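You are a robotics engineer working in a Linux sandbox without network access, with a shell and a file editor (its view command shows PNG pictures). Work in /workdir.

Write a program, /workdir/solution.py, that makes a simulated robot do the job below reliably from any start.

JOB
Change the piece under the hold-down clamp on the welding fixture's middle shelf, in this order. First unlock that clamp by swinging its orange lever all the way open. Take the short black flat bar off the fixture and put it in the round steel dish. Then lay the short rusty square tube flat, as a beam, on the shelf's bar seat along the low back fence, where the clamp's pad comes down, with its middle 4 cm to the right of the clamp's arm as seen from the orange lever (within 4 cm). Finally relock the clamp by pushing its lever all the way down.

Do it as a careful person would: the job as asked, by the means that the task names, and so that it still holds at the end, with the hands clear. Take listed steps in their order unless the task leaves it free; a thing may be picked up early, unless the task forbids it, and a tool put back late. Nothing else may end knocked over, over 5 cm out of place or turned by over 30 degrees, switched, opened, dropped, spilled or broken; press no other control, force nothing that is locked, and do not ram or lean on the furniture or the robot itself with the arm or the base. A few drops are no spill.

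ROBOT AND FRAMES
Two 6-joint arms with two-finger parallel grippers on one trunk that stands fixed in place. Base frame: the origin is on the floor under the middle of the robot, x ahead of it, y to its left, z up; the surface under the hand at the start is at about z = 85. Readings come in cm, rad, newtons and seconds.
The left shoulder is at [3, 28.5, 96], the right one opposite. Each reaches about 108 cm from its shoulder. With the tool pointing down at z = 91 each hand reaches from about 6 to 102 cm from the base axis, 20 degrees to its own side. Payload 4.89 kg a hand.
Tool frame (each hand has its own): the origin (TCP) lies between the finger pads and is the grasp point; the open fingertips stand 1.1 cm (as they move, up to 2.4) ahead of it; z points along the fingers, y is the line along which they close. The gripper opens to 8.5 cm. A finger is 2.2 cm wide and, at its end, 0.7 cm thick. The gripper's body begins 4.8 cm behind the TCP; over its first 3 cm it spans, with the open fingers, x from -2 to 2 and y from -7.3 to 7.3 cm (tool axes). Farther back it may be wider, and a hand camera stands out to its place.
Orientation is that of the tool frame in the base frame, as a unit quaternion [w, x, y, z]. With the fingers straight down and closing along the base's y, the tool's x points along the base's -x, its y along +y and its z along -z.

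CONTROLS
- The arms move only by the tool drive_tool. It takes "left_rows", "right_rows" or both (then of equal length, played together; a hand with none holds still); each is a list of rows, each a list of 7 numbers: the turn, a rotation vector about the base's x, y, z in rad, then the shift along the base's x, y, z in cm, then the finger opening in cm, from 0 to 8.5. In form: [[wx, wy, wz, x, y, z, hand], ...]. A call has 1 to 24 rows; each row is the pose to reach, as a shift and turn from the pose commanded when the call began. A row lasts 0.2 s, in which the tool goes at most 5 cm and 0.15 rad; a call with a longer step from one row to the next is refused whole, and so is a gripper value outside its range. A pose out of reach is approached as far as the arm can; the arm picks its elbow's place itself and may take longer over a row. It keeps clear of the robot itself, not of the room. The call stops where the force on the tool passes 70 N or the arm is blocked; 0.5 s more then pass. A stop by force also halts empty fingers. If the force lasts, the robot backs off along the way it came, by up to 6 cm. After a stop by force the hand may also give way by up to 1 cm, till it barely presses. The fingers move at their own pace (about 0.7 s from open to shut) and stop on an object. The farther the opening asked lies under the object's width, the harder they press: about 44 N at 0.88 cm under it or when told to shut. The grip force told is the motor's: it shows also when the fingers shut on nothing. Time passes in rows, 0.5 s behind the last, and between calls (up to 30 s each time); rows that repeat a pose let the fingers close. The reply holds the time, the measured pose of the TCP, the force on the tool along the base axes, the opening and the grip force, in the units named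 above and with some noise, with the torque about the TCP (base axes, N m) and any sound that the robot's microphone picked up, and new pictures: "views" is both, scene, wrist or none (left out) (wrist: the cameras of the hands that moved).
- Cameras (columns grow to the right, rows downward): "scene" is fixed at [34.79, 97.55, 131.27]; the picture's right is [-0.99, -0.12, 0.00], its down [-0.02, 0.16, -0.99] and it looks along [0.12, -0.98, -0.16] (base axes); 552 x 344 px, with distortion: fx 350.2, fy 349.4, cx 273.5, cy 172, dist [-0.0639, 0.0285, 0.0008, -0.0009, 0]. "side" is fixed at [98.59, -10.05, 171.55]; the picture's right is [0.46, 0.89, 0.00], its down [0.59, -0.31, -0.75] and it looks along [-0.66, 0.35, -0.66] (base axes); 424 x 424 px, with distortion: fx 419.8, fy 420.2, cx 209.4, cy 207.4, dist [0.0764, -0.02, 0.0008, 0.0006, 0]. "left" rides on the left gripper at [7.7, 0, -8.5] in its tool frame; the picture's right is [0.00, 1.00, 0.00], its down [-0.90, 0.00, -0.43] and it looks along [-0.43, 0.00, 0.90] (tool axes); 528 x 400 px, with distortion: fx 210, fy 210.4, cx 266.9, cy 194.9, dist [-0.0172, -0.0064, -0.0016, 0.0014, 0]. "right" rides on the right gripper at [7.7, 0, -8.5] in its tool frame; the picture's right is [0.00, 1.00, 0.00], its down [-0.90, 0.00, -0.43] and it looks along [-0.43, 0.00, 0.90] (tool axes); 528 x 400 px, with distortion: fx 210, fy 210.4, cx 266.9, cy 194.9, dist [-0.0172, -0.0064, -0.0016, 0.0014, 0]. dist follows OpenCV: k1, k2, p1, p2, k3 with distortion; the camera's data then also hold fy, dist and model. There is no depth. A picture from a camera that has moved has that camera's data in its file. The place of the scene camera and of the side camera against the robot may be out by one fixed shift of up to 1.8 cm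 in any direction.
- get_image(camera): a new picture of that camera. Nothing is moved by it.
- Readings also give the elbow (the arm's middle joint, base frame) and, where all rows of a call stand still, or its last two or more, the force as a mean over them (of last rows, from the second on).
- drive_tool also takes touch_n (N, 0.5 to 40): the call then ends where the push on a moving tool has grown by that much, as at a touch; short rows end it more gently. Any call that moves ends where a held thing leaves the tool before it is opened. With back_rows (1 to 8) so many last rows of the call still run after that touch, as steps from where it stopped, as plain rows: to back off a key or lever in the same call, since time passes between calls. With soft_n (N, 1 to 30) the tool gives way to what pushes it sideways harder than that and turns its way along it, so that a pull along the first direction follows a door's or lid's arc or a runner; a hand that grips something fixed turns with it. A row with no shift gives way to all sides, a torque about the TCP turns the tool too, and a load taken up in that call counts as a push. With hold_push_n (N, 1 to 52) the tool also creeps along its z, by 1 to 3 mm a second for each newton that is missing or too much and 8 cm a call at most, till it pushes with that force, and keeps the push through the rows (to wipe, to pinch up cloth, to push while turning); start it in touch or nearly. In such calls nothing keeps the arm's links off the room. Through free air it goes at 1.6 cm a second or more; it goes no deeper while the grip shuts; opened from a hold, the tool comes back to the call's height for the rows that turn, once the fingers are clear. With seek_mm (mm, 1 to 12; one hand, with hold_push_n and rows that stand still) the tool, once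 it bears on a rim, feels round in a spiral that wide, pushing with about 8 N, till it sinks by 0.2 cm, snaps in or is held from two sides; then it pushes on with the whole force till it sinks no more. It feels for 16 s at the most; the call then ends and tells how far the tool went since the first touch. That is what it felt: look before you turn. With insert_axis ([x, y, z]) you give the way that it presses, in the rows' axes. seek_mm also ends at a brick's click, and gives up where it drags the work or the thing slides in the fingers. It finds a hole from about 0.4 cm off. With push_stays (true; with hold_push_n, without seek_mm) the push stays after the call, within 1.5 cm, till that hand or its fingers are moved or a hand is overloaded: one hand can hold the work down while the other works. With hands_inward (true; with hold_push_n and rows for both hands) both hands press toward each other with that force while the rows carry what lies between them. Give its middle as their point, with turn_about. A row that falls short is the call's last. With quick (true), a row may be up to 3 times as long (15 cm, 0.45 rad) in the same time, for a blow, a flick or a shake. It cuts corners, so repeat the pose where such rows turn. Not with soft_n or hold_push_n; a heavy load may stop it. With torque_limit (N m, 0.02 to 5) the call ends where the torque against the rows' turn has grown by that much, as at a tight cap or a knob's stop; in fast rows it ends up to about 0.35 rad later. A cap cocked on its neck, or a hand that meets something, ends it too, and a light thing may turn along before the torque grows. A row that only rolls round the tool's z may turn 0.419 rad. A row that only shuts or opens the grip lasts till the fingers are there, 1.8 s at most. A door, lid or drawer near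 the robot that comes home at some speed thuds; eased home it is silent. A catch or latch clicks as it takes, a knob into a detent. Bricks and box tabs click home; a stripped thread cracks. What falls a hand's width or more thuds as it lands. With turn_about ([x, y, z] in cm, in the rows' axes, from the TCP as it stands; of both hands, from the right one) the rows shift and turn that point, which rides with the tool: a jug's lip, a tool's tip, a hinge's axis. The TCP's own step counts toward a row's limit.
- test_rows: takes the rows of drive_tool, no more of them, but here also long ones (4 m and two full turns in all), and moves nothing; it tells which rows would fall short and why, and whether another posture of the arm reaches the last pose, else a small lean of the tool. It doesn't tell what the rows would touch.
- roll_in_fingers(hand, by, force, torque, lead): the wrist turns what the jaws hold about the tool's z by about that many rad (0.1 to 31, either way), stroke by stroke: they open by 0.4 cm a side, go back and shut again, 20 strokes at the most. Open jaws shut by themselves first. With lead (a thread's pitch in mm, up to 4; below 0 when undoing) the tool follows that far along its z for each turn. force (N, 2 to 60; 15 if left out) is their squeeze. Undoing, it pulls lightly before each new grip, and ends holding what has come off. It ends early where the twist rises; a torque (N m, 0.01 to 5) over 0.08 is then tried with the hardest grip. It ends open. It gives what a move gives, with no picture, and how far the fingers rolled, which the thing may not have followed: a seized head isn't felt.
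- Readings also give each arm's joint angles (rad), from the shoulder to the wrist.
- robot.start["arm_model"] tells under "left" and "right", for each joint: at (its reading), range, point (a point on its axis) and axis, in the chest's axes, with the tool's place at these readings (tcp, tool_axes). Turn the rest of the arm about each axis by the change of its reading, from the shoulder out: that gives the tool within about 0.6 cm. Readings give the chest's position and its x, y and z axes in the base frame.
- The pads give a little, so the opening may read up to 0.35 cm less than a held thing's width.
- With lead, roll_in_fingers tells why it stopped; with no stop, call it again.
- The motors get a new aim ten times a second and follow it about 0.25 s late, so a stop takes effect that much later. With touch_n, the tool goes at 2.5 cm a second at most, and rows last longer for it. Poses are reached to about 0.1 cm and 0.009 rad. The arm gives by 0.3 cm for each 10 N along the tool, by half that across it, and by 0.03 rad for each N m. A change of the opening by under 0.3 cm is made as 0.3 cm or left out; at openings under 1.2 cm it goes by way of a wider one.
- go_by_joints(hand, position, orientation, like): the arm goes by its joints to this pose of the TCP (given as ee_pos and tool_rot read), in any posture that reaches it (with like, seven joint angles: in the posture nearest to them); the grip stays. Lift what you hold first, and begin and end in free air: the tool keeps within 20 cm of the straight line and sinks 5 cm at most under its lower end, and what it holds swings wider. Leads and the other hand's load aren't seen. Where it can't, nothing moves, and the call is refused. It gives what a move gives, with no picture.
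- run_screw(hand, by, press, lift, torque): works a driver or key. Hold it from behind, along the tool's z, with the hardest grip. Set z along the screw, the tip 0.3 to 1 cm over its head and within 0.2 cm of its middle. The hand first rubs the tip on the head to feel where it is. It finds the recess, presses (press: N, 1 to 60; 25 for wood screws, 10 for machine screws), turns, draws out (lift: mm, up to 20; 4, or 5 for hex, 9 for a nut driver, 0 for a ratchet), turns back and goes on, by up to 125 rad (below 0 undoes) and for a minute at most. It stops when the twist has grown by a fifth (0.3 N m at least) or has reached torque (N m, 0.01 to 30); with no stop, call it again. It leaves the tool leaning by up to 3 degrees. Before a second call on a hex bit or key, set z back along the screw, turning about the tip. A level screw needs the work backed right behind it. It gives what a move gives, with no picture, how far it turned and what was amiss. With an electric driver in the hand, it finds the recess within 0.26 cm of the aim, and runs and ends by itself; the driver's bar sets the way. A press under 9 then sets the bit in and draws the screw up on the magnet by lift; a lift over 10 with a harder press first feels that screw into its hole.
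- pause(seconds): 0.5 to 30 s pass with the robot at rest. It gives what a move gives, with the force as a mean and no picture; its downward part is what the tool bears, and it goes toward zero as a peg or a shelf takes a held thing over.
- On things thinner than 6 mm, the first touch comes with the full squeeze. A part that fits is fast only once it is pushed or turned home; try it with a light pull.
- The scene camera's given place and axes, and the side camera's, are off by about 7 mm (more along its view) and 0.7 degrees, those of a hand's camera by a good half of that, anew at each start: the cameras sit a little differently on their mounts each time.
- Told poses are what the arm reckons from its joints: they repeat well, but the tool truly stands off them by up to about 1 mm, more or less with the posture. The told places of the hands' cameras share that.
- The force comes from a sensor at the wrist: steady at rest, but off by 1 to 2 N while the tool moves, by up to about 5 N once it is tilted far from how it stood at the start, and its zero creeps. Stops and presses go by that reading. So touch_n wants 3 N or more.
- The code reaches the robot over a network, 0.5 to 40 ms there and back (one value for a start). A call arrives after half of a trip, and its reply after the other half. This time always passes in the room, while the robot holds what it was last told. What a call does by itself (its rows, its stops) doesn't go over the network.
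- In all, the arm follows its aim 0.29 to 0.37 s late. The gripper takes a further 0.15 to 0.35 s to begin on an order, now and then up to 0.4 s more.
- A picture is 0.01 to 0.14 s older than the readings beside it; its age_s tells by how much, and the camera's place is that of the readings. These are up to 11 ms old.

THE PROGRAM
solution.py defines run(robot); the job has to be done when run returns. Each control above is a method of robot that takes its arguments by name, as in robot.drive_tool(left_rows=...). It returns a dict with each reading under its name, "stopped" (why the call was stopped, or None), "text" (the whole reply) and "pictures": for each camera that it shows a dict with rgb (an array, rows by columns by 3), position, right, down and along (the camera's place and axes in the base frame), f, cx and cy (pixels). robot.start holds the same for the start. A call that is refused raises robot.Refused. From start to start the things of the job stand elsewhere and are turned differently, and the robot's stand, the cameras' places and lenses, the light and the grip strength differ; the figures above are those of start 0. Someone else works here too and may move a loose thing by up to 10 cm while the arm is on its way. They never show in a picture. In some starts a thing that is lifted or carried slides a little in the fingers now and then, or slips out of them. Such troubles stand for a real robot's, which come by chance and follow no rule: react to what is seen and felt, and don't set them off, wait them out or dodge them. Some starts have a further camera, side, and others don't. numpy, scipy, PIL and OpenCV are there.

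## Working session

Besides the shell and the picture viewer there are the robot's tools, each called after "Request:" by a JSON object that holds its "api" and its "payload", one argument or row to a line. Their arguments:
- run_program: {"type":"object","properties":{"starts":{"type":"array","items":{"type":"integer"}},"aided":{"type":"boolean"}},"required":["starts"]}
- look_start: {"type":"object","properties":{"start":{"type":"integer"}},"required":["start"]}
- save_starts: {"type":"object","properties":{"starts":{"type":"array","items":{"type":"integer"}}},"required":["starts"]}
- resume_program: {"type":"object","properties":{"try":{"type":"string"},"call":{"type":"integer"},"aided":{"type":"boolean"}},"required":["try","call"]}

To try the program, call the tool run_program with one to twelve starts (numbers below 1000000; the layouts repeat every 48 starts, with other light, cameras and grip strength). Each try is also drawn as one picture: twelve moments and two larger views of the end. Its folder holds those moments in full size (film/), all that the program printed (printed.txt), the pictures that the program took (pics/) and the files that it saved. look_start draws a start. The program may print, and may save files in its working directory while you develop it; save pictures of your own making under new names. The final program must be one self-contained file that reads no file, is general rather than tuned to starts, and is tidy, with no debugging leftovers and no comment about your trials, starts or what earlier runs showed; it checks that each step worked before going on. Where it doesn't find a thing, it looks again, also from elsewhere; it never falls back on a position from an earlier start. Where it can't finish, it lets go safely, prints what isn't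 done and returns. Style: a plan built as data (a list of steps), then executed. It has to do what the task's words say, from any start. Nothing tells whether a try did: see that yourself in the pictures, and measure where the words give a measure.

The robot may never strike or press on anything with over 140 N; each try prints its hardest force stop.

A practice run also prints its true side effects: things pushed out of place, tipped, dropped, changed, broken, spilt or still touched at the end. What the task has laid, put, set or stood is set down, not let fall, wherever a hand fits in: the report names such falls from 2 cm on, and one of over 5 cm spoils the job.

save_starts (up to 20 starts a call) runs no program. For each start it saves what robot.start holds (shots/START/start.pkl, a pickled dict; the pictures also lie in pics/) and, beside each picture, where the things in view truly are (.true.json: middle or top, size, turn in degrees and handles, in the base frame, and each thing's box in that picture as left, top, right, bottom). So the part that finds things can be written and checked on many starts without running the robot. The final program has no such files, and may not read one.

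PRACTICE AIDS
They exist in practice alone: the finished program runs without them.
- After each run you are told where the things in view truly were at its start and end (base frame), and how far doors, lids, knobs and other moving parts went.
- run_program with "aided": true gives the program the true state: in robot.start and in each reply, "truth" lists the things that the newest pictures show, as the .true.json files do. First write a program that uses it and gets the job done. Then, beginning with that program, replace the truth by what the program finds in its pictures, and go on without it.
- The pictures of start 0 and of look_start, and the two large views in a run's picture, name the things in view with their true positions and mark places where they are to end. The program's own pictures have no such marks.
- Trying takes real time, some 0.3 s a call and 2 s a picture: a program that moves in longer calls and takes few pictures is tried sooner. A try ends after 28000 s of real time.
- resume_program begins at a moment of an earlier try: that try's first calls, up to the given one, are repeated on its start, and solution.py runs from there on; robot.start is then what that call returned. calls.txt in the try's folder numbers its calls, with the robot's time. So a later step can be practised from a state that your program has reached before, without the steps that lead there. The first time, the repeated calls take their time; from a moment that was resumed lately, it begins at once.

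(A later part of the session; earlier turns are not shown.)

```bash
cd /workdir; mkdir -p dev; cat > dev/summ.py <<'E'
import json,glob,pickle,sys,os
def things(s):
    T={}
    for f in glob.glob(f'/workdir/shots/{s}/pics/*.true.json'):
        for t in json.load(open(f))['things']: T.setdefault(t['name'],t)
    return T
if __name__=='__main__':
  names=set()
  for s in sorted(int(x) for x in os.listdir('/workdir/shots')):
    T=things(s); names|=set(T)
    d=pickle.load(open(f'/workdir/shots/{s}/start.pkl','rb'))
    L=T.get('middle clamp lever',{});B=T.get('flat bar',{});D=T.get('steel parts dish',{});U=T.get('rusty tube end',{});S=T.get('crossbar seat',{})
    print(s,'lev',L.get('pivot'),L.get('axis'),L.get('now'),L.get('shut_open'),'bar',B.get('centre'),B.get('yaw'),B.get('size'),'dish',D.get('centre'),D.get('size'),'tube',U.get('centre'),U.get('yaw'),U.get('size'),'seat',S.get('top'),S.get('yaw'),len(d['pictures']))
  print(names)
E
python3 dev/summ.py
python3 -c "
import cv2
for c in ['scene','left','right','side']:
    im=cv2.imread(f'shots/0/pics/000_{c}.png'); cv2.imwrite(f'dev/s0_{c}.png',cv2.resize(im,None,fx=2.5,fy=2.5,interpolation=cv2.INTER_CUBIC))
"
```

```text
0 lev [54.9, 18.8, 119.1] [0.0, 1.0, 0.0] -0.0 [0.0, 58.0] bar [64.0, 15.0, 112.9] -90.0 [12.0, 3.2, 1.2] dish [38.0, -7.2, 87.1] [15.0, 14.6, 4.2] tube [36.3, 14.8, 86.3] -91.0 [12.0, 2.5, 2.5] seat [65.4, 20.1, 112.3] -90.0 4
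1 lev [54.9, 13.8, 119.1] [0.0, 1.0, 0.0] -0.0 [0.0, 58.0] bar [64.0, 10.0, 112.9] -90.0 [12.0, 3.2, 1.2] dish [33.0, -8.5, 87.1] [15.0, 14.6, 4.2] tube [40.8, 18.6, 86.3] -148.0 [12.0, 2.5, 2.5] seat [65.4, 15.1, 112.3] -90.0 4
2 lev [64.9, 23.8, 119.1] [0.0, 1.0, 0.0] -0.0 [0.0, 58.0] bar [74.0, 20.0, 112.9] -90.0 [12.0, 3.2, 1.2] dish [45.1, -18.6, 87.1] [15.0, 14.6, 4.2] tube [51.7, 12.7, 86.3] -15.0 [12.0, 2.5, 2.5] seat [75.4, 25.1, 112.3] -90.0 4
3 lev [84.9, 13.8, 119.1] [0.0, 1.0, 0.0] -0.0 [0.0, 58.0] bar [94.0, 10.0, 112.9] -90.0 [12.0, 3.2, 1.2] dish [65.4, -9.2, 87.1] [15.0, 14.6, 4.2] tube [70.4, 14.7, 86.3] 80.0 [12.0, 2.5, 2.5] seat [95.4, 15.1, 112.3] -90.0 4
4 lev [54.9, 23.8, 119.1] [0.0, 1.0, 0.0] -0.0 [0.0, 58.0] bar [64.0, 20.0, 112.9] -90.0 [12.0, 3.2, 1.2] dish [37.7, -11.4, 87.1] [15.0, 14.6, 4.2] tube [41.6, 8.0, 86.3] -75.0 [12.0, 2.5, 2.5] seat [65.4, 25.1, 112.3] -90.0 4
5 lev [74.9, 13.8, 119.1] [0.0, 1.0, 0.0] -0.0 [0.0, 58.0] bar [84.0, 10.0, 112.9] -90.0 [12.0, 3.2, 1.2] dish [58.5, -32.0, 87.1] [15.0, 14.6, 4.2] tube [58.1, 19.5, 86.3] 162.0 [12.0, 2.5, 2.5] seat [85.4, 15.1, 112.3] -90.0 4
6 lev [79.9, 18.8, 119.1] [0.0, 1.0, 0.0] -0.0 [0.0, 58.0] bar [89.0, 15.0, 112.9] -90.0 [12.0, 3.2, 1.2] dish [57.2, -27.5, 87.1] [15.0, 14.6, 4.2] tube [60.8, 24.1, 86.3] -89.0 [12.0, 2.5, 2.5] seat [90.4, 20.1, 112.3] -90.0 4
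7 lev [54.9, 23.8, 119.1] [0.0, 1.0, 0.0] -0.0 [0.0, 58.0] bar [64.0, 20.0, 112.9] -90.0 [12.0, 3.2, 1.2] dish [39.3, -21.0, 87.1] [15.0, 14.6, 4.2] tube [38.5, 31.3, 86.3] 36.0 [12.0, 2.5, 2.5] seat [65.4, 25.1, 112.3] -90.0 4
8 lev [49.9, 23.8, 119.1] [0.0, 1.0, 0.0] -0.0 [0.0, 58.0] bar [59.0, 20.0, 112.9] -90.0 [12.0, 3.2, 1.2] dish [32.7, -20.9, 87.1] [15.0, 14.6, 4.2] tube [30.9, 17.7, 86.3] -72.0 [12.0, 2.5, 2.5] seat [60.4, 25.1, 112.3] -90.0 4
9 lev [59.9, 18.8, 119.1] [0.0, 1.0, 0.0] -0.0 [0.0, 58.0] bar [69.0, 15.0, 112.9] -90.0 [12.0, 3.2, 1.2] dish [38.5, -14.8, 87.1] [15.0, 14.6, 4.2] tube [34.2, 17.8, 86.3] -63.0 [12.0, 2.5, 2.5] seat [70.4, 20.1, 112.3] -90.0 4
10 lev [49.9, 18.8, 119.1] [0.0, 1.0, 0.0] -0.0 [0.0, 58.0] bar [59.0, 15.0, 112.9] -90.0 [12.0, 3.2, 1.2] dish [30.4, -18.5, 87.1] [15.0, 14.6, 4.2] tube [22.9, 2.0, 86.3] -95.0 [12.0, 2.5, 2.5] seat [60.4, 20.1, 112.3] -90.0 4
11 lev [69.9, 18.8, 119.1] [0.0, 1.0, 0.0] -0.0 [0.0, 58.0] bar [79.0, 15.0, 112.9] -90.0 [12.0, 3.2, 1.2] dish [48.8, -27.9, 87.1] [15.0, 14.6, 4.2] tube [53.5, 26.1, 86.3] -64.0 [12.0, 2.5, 2.5] seat [80.4, 20.1, 112.3] -90.0 4
12 lev [69.9, 18.8, 119.1] [0.0, 1.0, 0.0] -0.0 [0.0, 58.0] bar [79.0, 15.0, 112.9] -90.0 [12.0, 3.2, 1.2] dish [47.5, -29.3, 87.1] [15.0, 14.6, 4.2] tube [46.7, 21.8, 86.3] -128.0 [12.0, 2.5, 2.5] seat [80.4, 20.1, 112.3] -90.0 4
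13 lev [69.9, 8.8, 119.1] [0.0, 1.0, 0.0] -0.0 [0.0, 58.0] bar [79.0, 5.0, 112.9] -90.0 [12.0, 3.2, 1.2] dish [49.9, -9.3, 87.1] [15.0, 14.6, 4.2] tube [52.6, 17.2, 86.3] 0.0 [12.0, 2.5, 2.5] seat [80.4, 10.1, 112.3] -90.0 4
14 lev [54.9, 13.8, 119.1] [0.0, 1.0, 0.0] -0.0 [0.0, 58.0] bar [64.0, 10.0, 112.9] -90.0 [12.0, 3.2, 1.2] dish [31.8, -18.3, 87.1] [15.0, 14.6, 4.2] tube [32.2, 7.5, 86.3] -148.0 [12.0, 2.5, 2.5] seat [65.4, 15.1, 112.3] -90.0 4
15 lev [69.9, 18.8, 119.1] [0.0, 1.0, 0.0] -0.0 [0.0, 58.0] bar [79.0, 15.0, 112.9] -90.0 [12.0, 3.2, 1.2] dish [53.0, -17.4, 87.1] [15.0, 14.6, 4.2] tube [54.5, 22.0, 86.3] -49.0 [12.0, 2.5, 2.5] seat [80.4, 20.1, 112.3] -90.0 4
16 lev [54.9, 23.8, 119.1] [0.0, 1.0, 0.0] -0.0 [0.0, 58.0] bar [64.0, 20.0, 112.9] -90.0 [12.0, 3.2, 1.2] dish [37.6, -8.2, 87.1] [15.0, 14.6, 4.2] tube [29.8, 14.7, 86.3] 153.0 [12.0, 2.5, 2.5] seat [65.4, 25.1, 112.3] -90.0 4
17 lev [49.9, 23.8, 119.1] [0.0, 1.0, 0.0] -0.0 [0.0, 58.0] bar [59.0, 20.0, 112.9] -90.0 [12.0, 3.2, 1.2] dish [26.5, -24.4, 87.1] [15.0, 14.6, 4.2] tube [38.9, 1.9, 86.3] -116.0 [12.0, 2.5, 2.5] seat [60.4, 25.1, 112.3] -90.0 4
18 lev [79.9, 28.8, 119.1] [0.0, 1.0, 0.0] -0.0 [0.0, 58.0] bar [89.0, 25.0, 112.9] -90.0 [12.0, 3.2, 1.2] dish [58.7, -14.7, 87.1] [15.0, 14.6, 4.2] tube [60.1, 21.8, 86.3] 63.0 [12.0, 2.5, 2.5] seat [90.4, 30.1, 112.3] -90.0 4
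19 lev [59.9, 28.8, 119.1] [0.0, 1.0, 0.0] -0.0 [0.0, 58.0] bar [69.0, 25.0, 112.9] -90.0 [12.0, 3.2, 1.2] dish [36.2, -18.6, 87.1] [15.0, 14.6, 4.2] tube [39.8, 8.1, 86.3] 10.0 [12.0, 2.5, 2.5] seat [70.4, 30.1, 112.3] -90.0 4
20 lev [54.9, 13.8, 119.1] [0.0, 1.0, 0.0] -0.0 [0.0, 58.0] bar [64.0, 10.0, 112.9] -90.0 [12.0, 3.2, 1.2] dish [33.4, -11.8, 87.1] [15.0, 14.6, 4.2] tube [41.6, 19.0, 86.3] 24.0 [12.0, 2.5, 2.5] seat [65.4, 15.1, 112.3] -90.0 4
21 lev [49.9, 18.8, 119.1] [0.0, 1.0, 0.0] -0.0 [0.0, 58.0] bar [59.0, 15.0, 112.9] -90.0 [12.0, 3.2, 1.2] dish [32.4, -9.9, 87.1] [15.0, 14.6, 4.2] tube [24.5, 4.9, 86.3] 171.0 [12.0, 2.5, 2.5] seat [60.4, 20.1, 112.3] -90.0 4
22 lev [69.9, 18.8, 119.1] [0.0, 1.0, 0.0] -0.0 [0.0, 58.0] bar [79.0, 15.0, 112.9] -90.0 [12.0, 3.2, 1.2] dish [48.6, -24.6, 87.1] [15.0, 14.6, 4.2] tube [49.8, 24.0, 86.3] -68.0 [12.0, 2.5, 2.5] seat [80.4, 20.1, 112.3] -90.0 4
23 lev [64.9, 23.8, 119.1] [0.0, 1.0, 0.0] -0.0 [0.0, 58.0] bar [74.0, 20.0, 112.9] -90.0 [12.0, 3.2, 1.2] dish [47.1, -17.2, 87.1] [15.0, 14.6, 4.2] tube [51.2, 22.0, 86.3] 157.0 [12.0, 2.5, 2.5] seat [75.4, 25.1, 112.3] -90.0 4
24 lev [49.9, 18.8, 119.1] [0.0, 1.0, 0.0] -0.0 [0.0, 58.0] bar [59.0, 15.0, 112.9] -90.0 [12.0, 3.2, 1.2] dish [28.0, -20.9, 87.1] [15.0, 14.6, 4.2] tube [32.6, 8.8, 86.3] 45.0 [12.0, 2.5, 2.5] seat [60.4, 20.1, 112.3] -90.0 4
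25 lev [54.9, 23.8, 119.1] [0.0, 1.0, 0.0] -0.0 [0.0, 58.0] bar [64.0, 20.0, 112.9] -90.0 [12.0, 3.2, 1.2] dish [36.5, -25.0, 87.1] [15.0, 14.6, 4.2] tube [38.7, 4.6, 86.3] -178.0 [12.0, 2.5, 2.5] seat [65.4, 25.1, 112.3] -90.0 4
26 lev [54.9, 23.8, 119.1] [0.0, 1.0, 0.0] -0.0 [0.0, 58.0] bar [64.0, 20.0, 112.9] -90.0 [12.0, 3.2, 1.2] dish [32.7, -11.6, 87.1] [15.0, 14.6, 4.2] tube [41.9, 15.2, 86.3] -141.0 [12.0, 2.5, 2.5] seat [65.4, 25.1, 112.3] -90.0 4
27 lev [49.9, 18.8, 119.1] [0.0, 1.0, 0.0] -0.0 [0.0, 58.0] bar [59.0, 15.0, 112.9] -90.0 [12.0, 3.2, 1.2] dish [29.3, -20.4, 87.1] [15.0, 14.6, 4.2] tube [27.5, 8.3, 86.3] -102.0 [12.0, 2.5, 2.5] seat [60.4, 20.1, 112.3] -90.0 4
28 lev [79.9, 18.8, 119.1] [0.0, 1.0, 0.0] -0.0 [0.0, 58.0] bar [89.0, 15.0, 112.9] -90.0 [12.0, 3.2, 1.2] dish [60.8, -23.8, 87.1] [15.0, 14.6, 4.2] tube [60.1, 5.1, 86.3] 63.0 [12.0, 2.5, 2.5] seat [90.4, 20.1, 112.3] -90.0 4
29 lev [64.9, 13.8, 119.1] [0.0, 1.0, 0.0] -0.0 [0.0, 58.0] bar [74.0, 10.0, 112.9] -90.0 [12.0, 3.2, 1.2] dish [41.2, -15.9, 87.1] [15.0, 14.6, 4.2] tube [51.4, 4.4, 86.3] 80.0 [12.0, 2.5, 2.5] seat [75.4, 15.1, 112.3] -90.0 4
30 lev [49.9, 18.8, 119.1] [0.0, 1.0, 0.0] -0.0 [0.0, 58.0] bar [59.0, 15.0, 112.9] -90.0 [12.0, 3.2, 1.2] dish [31.9, -11.4, 87.1] [15.0, 14.6, 4.2] tube [30.1, 13.4, 86.3] 147.0 [12.0, 2.5, 2.5] seat [60.4, 20.1, 112.3] -90.0 4
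31 lev [54.9, 23.8, 119.1] [0.0, 1.0, 0.0] -0.0 [0.0, 58.0] bar [64.0, 20.0, 112.9] -90.0 [12.0, 3.2, 1.2] dish [38.7, -17.4, 87.1] [15.0, 14.6, 4.2] tube [40.0, 2.2, 86.3] 167.0 [12.0, 2.5, 2.5] seat [65.4, 25.1, 112.3] -90.0 4
32 lev [49.9, 18.8, 119.1] [0.0, 1.0, 0.0] -0.0 [0.0, 58.0] bar [59.0, 15.0, 112.9] -90.0 [12.0, 3.2, 1.2] dish [27.1, -26.6, 87.1] [15.0, 14.6, 4.2] tube [33.5, 9.5, 86.3] 162.0 [12.0, 2.5, 2.5] seat [60.4, 20.1, 112.3] -90.0 4
33 lev [54.9, 18.8, 119.1] [0.0, 1.0, 0.0] -0.0 [0.0, 58.0] bar [64.0, 15.0, 112.9] -90.0 [12.0, 3.2, 1.2] dish [37.4, -16.0, 87.1] [15.0, 14.6, 4.2] tube [38.1, 9.8, 86.3] -142.0 [12.0, 2.5, 2.5] seat [65.4, 20.1, 112.3] -90.0 4
34 lev [49.9, 18.8, 119.1] [0.0, 1.0, 0.0] -0.0 [0.0, 58.0] bar [59.0, 15.0, 112.9] -90.0 [12.0, 3.2, 1.2] dish [28.0, -5.0, 87.1] [15.0, 14.6, 4.2] tube [37.3, 28.1, 86.3] 143.0 [12.0, 2.5, 2.5] seat [60.4, 20.1, 112.3] -90.0 4
35 lev [59.9, 18.8, 119.1] [0.0, 1.0, 0.0] -0.0 [0.0, 58.0] bar [69.0, 15.0, 112.9] -90.0 [12.0, 3.2, 1.2] dish [39.4, -22.1, 87.1] [15.0, 14.6, 4.2] tube [35.9, 19.5, 86.3] -111.0 [12.0, 2.5, 2.5] seat [70.4, 20.1, 112.3] -90.0 4
36 lev [54.9, 13.8, 119.1] [0.0, 1.0, 0.0] -0.0 [0.0, 58.0] bar [64.0, 10.0, 112.9] -90.0 [12.0, 3.2, 1.2] dish [32.9, -17.6, 87.1] [15.0, 14.6, 4.2] tube [44.6, 12.0, 86.3] 78.0 [12.0, 2.5, 2.5] seat [65.4, 15.1, 112.3] -90.0 4
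37 lev [49.9, 8.8, 119.1] [0.0, 1.0, 0.0] -0.0 [0.0, 58.0] bar [59.0, 5.0, 112.9] -90.0 [12.0, 3.2, 1.2] dish [27.6, -15.0, 87.1] [15.0, 14.6, 4.2] tube [31.3, 11.9, 86.3] 36.0 [12.0, 2.5, 2.5] seat [60.4, 10.1, 112.3] -90.0 4
38 lev [54.9, 18.8, 119.1] [0.0, 1.0, 0.0] -0.0 [0.0, 58.0] bar [64.0, 15.0, 112.9] -90.0 [12.0, 3.2, 1.2] dish [36.2, -12.8, 87.1] [15.0, 14.6, 4.2] tube [29.7, 19.1, 86.3] 61.0 [12.0, 2.5, 2.5] seat [65.4, 20.1, 112.3] -90.0 4
39 lev [49.9, 18.8, 119.1] [0.0, 1.0, 0.0] -0.0 [0.0, 58.0] bar [59.0, 15.0, 112.9] -90.0 [12.0, 3.2, 1.2] dish [31.7, -22.0, 87.1] [15.0, 14.6, 4.2] tube [30.5, 16.5, 86.3] -115.0 [12.0, 2.5, 2.5] seat [60.4, 20.1, 112.3] -90.0 4
40 lev [84.9, 13.8, 119.1] [0.0, 1.0, 0.0] -0.0 [0.0, 58.0] bar [94.0, 10.0, 112.9] -90.0 [12.0, 3.2, 1.2] dish [66.3, -23.9, 87.1] [15.0, 14.6, 4.2] tube [73.7, 21.9, 86.3] -89.0 [12.0, 2.5, 2.5] seat [95.4, 15.1, 112.3] -90.0 4
41 lev [54.9, 23.8, 119.1] [0.0, 1.0, 0.0] -0.0 [0.0, 58.0] bar [64.0, 20.0, 112.9] -90.0 [12.0, 3.2, 1.2] dish [34.3, -23.7, 87.1] [15.0, 14.6, 4.2] tube [40.7, 24.0, 86.3] -55.0 [12.0, 2.5, 2.5] seat [65.4, 25.1, 112.3] -90.0 4
42 lev [54.9, 23.8, 119.1] [0.0, 1.0, 0.0] -0.0 [0.0, 58.0] bar [64.0, 20.0, 112.9] -90.0 [12.0, 3.2, 1.2] dish [37.5, -19.3, 87.1] [15.0, 14.6, 4.2] tube [38.4, 14.0, 86.3] -15.0 [12.0, 2.5, 2.5] seat [65.4, 25.1, 112.3] -90.0 4
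43 lev [69.9, 18.8, 119.1] [0.0, 1.0, 0.0] -0.0 [0.0, 58.0] bar [79.0, 15.0, 112.9] -90.0 [12.0, 3.2, 1.2] dish [50.9, -16.2, 87.1] [15.0, 14.6, 4.2] tube [54.0, 7.8, 86.3] -38.0 [12.0, 2.5, 2.5] seat [80.4, 20.1, 112.3] -90.0 4
44 lev [54.9, 13.8, 119.1] [0.0, 1.0, 0.0] -0.0 [0.0, 58.0] bar [64.0, 10.0, 112.9] -90.0 [12.0, 3.2, 1.2] dish [34.7, -17.2, 87.1] [15.0, 14.6, 4.2] tube [33.3, 10.1, 86.3] -59.0 [12.0, 2.5, 2.5] seat [65.4, 15.1, 112.3] -90.0 4
45 lev [49.9, 18.8, 119.1] [0.0, 1.0, 0.0] -0.0 [0.0, 58.0] bar [59.0, 15.0, 112.9] -90.0 [12.0, 3.2, 1.2] dish [32.2, -14.1, 87.1] [15.0, 14.6, 4.2] tube [24.4, 27.2, 86.3] 80.0 [12.0, 2.5, 2.5] seat [60.4, 20.1, 112.3] -90.0 4
46 lev [79.9, 18.8, 119.1] [0.0, 1.0, 0.0] -0.0 [0.0, 58.0] bar [89.0, 15.0, 112.9] -90.0 [12.0, 3.2, 1.2] dish [62.4, -18.2, 87.1] [15.0, 14.6, 4.2] tube [59.4, 19.9, 86.3] -9.0 [12.0, 2.5, 2.5] seat [90.4, 20.1, 112.3] -90.0 4
47 lev [49.9, 18.8, 119.1] [0.0, 1.0, 0.0] -0.0 [0.0, 58.0] bar [59.0, 15.0, 112.9] -90.0 [12.0, 3.2, 1.2] dish [32.3, -25.7, 87.1] [15.0, 14.6, 4.2] tube [39.2, 10.7, 86.3] 107.0 [12.0, 2.5, 2.5] seat [60.4, 20.1, 112.3] -90.0 4
48 lev [54.9, 18.8, 119.1] [0.0, 1.0, 0.0] -0.0 [0.0, 58.0] bar [64.0, 15.0, 112.9] -90.0 [12.0, 3.2, 1.2] dish [38.0, -7.2, 87.1] [15.0, 14.6, 4.2] tube [36.3, 14.8, 86.3] -90.0 [12.0, 2.5, 2.5] seat [65.4, 20.1, 112.3] -90.0 4
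49 lev [54.9, 13.8, 119.1] [0.0, 1.0, 0.0] -0.0 [0.0, 58.0] bar [64.0, 10.0, 112.9] -90.0 [12.0, 3.2, 1.2] dish [33.0, -8.5, 87.1] [15.0, 14.6, 4.2] tube [40.8, 18.6, 86.3] -148.0 [12.0, 2.5, 2.5] seat [65.4, 15.1, 112.3] -90.0 4
50 lev [64.9, 23.8, 119.1] [0.0, 1.0, 0.0] -0.0 [0.0, 58.0] bar [74.0, 20.0, 112.9] -90.0 [12.0, 3.2, 1.2] dish [45.1, -18.6, 87.1] [15.0, 14.6, 4.2] tube [51.7, 12.7, 86.3] -15.0 [12.0, 2.5, 2.5] seat [75.4, 25.1, 112.3] -90.0 4
51 lev [84.9, 13.8, 119.1] [0.0, 1.0, 0.0] -0.0 [0.0, 58.0] bar [94.0, 10.0, 112.9] -90.0 [12.0, 3.2, 1.2] dish [65.4, -9.2, 87.1] [15.0, 14.6, 4.2] tube [70.4, 14.7, 86.3] 80.0 [12.0, 2.5, 2.5] seat [95.4, 15.1, 112.3] -90.0 4
96 lev [54.9, 18.8, 119.1] [0.0, 1.0, 0.0] -0.0 [0.0, 58.0] bar [64.0, 15.0, 112.9] -90.0 [12.0, 3.2, 1.2] dish [38.0, -7.2, 87.1] [15.0, 14.6, 4.2] tube [36.3, 14.8, 86.3] -91.0 [12.0, 2.5, 2.5] seat [65.4, 20.1, 112.3] -90.0 4
97 lev [54.9, 13.8, 119.1] [0.0, 1.0, 0.0] -0.0 [0.0, 58.0] bar [64.0, 10.0, 112.9] -90.0 [12.0, 3.2, 1.2] dish [33.0, -8.5, 87.1] [15.0, 14.6, 4.2] tube [40.8, 18.6, 86.3] -148.0 [12.0, 2.5, 2.5] seat [65.4, 15.1, 112.3] -90.0 4
{'right clamp lever', 'welding fixture', 'right clamp bar', 'left push clamp lever', 'crossbar seat', 'rusty tube end', 'flat bar', 'right push clamp lever', 'left clamp bar', 'middle clamp lever', 'left clamp lever', 'right push clamp plunger', 'middle clamp bar', 'steel parts dish', 'left push clamp plunger', 'foot plate'}
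```

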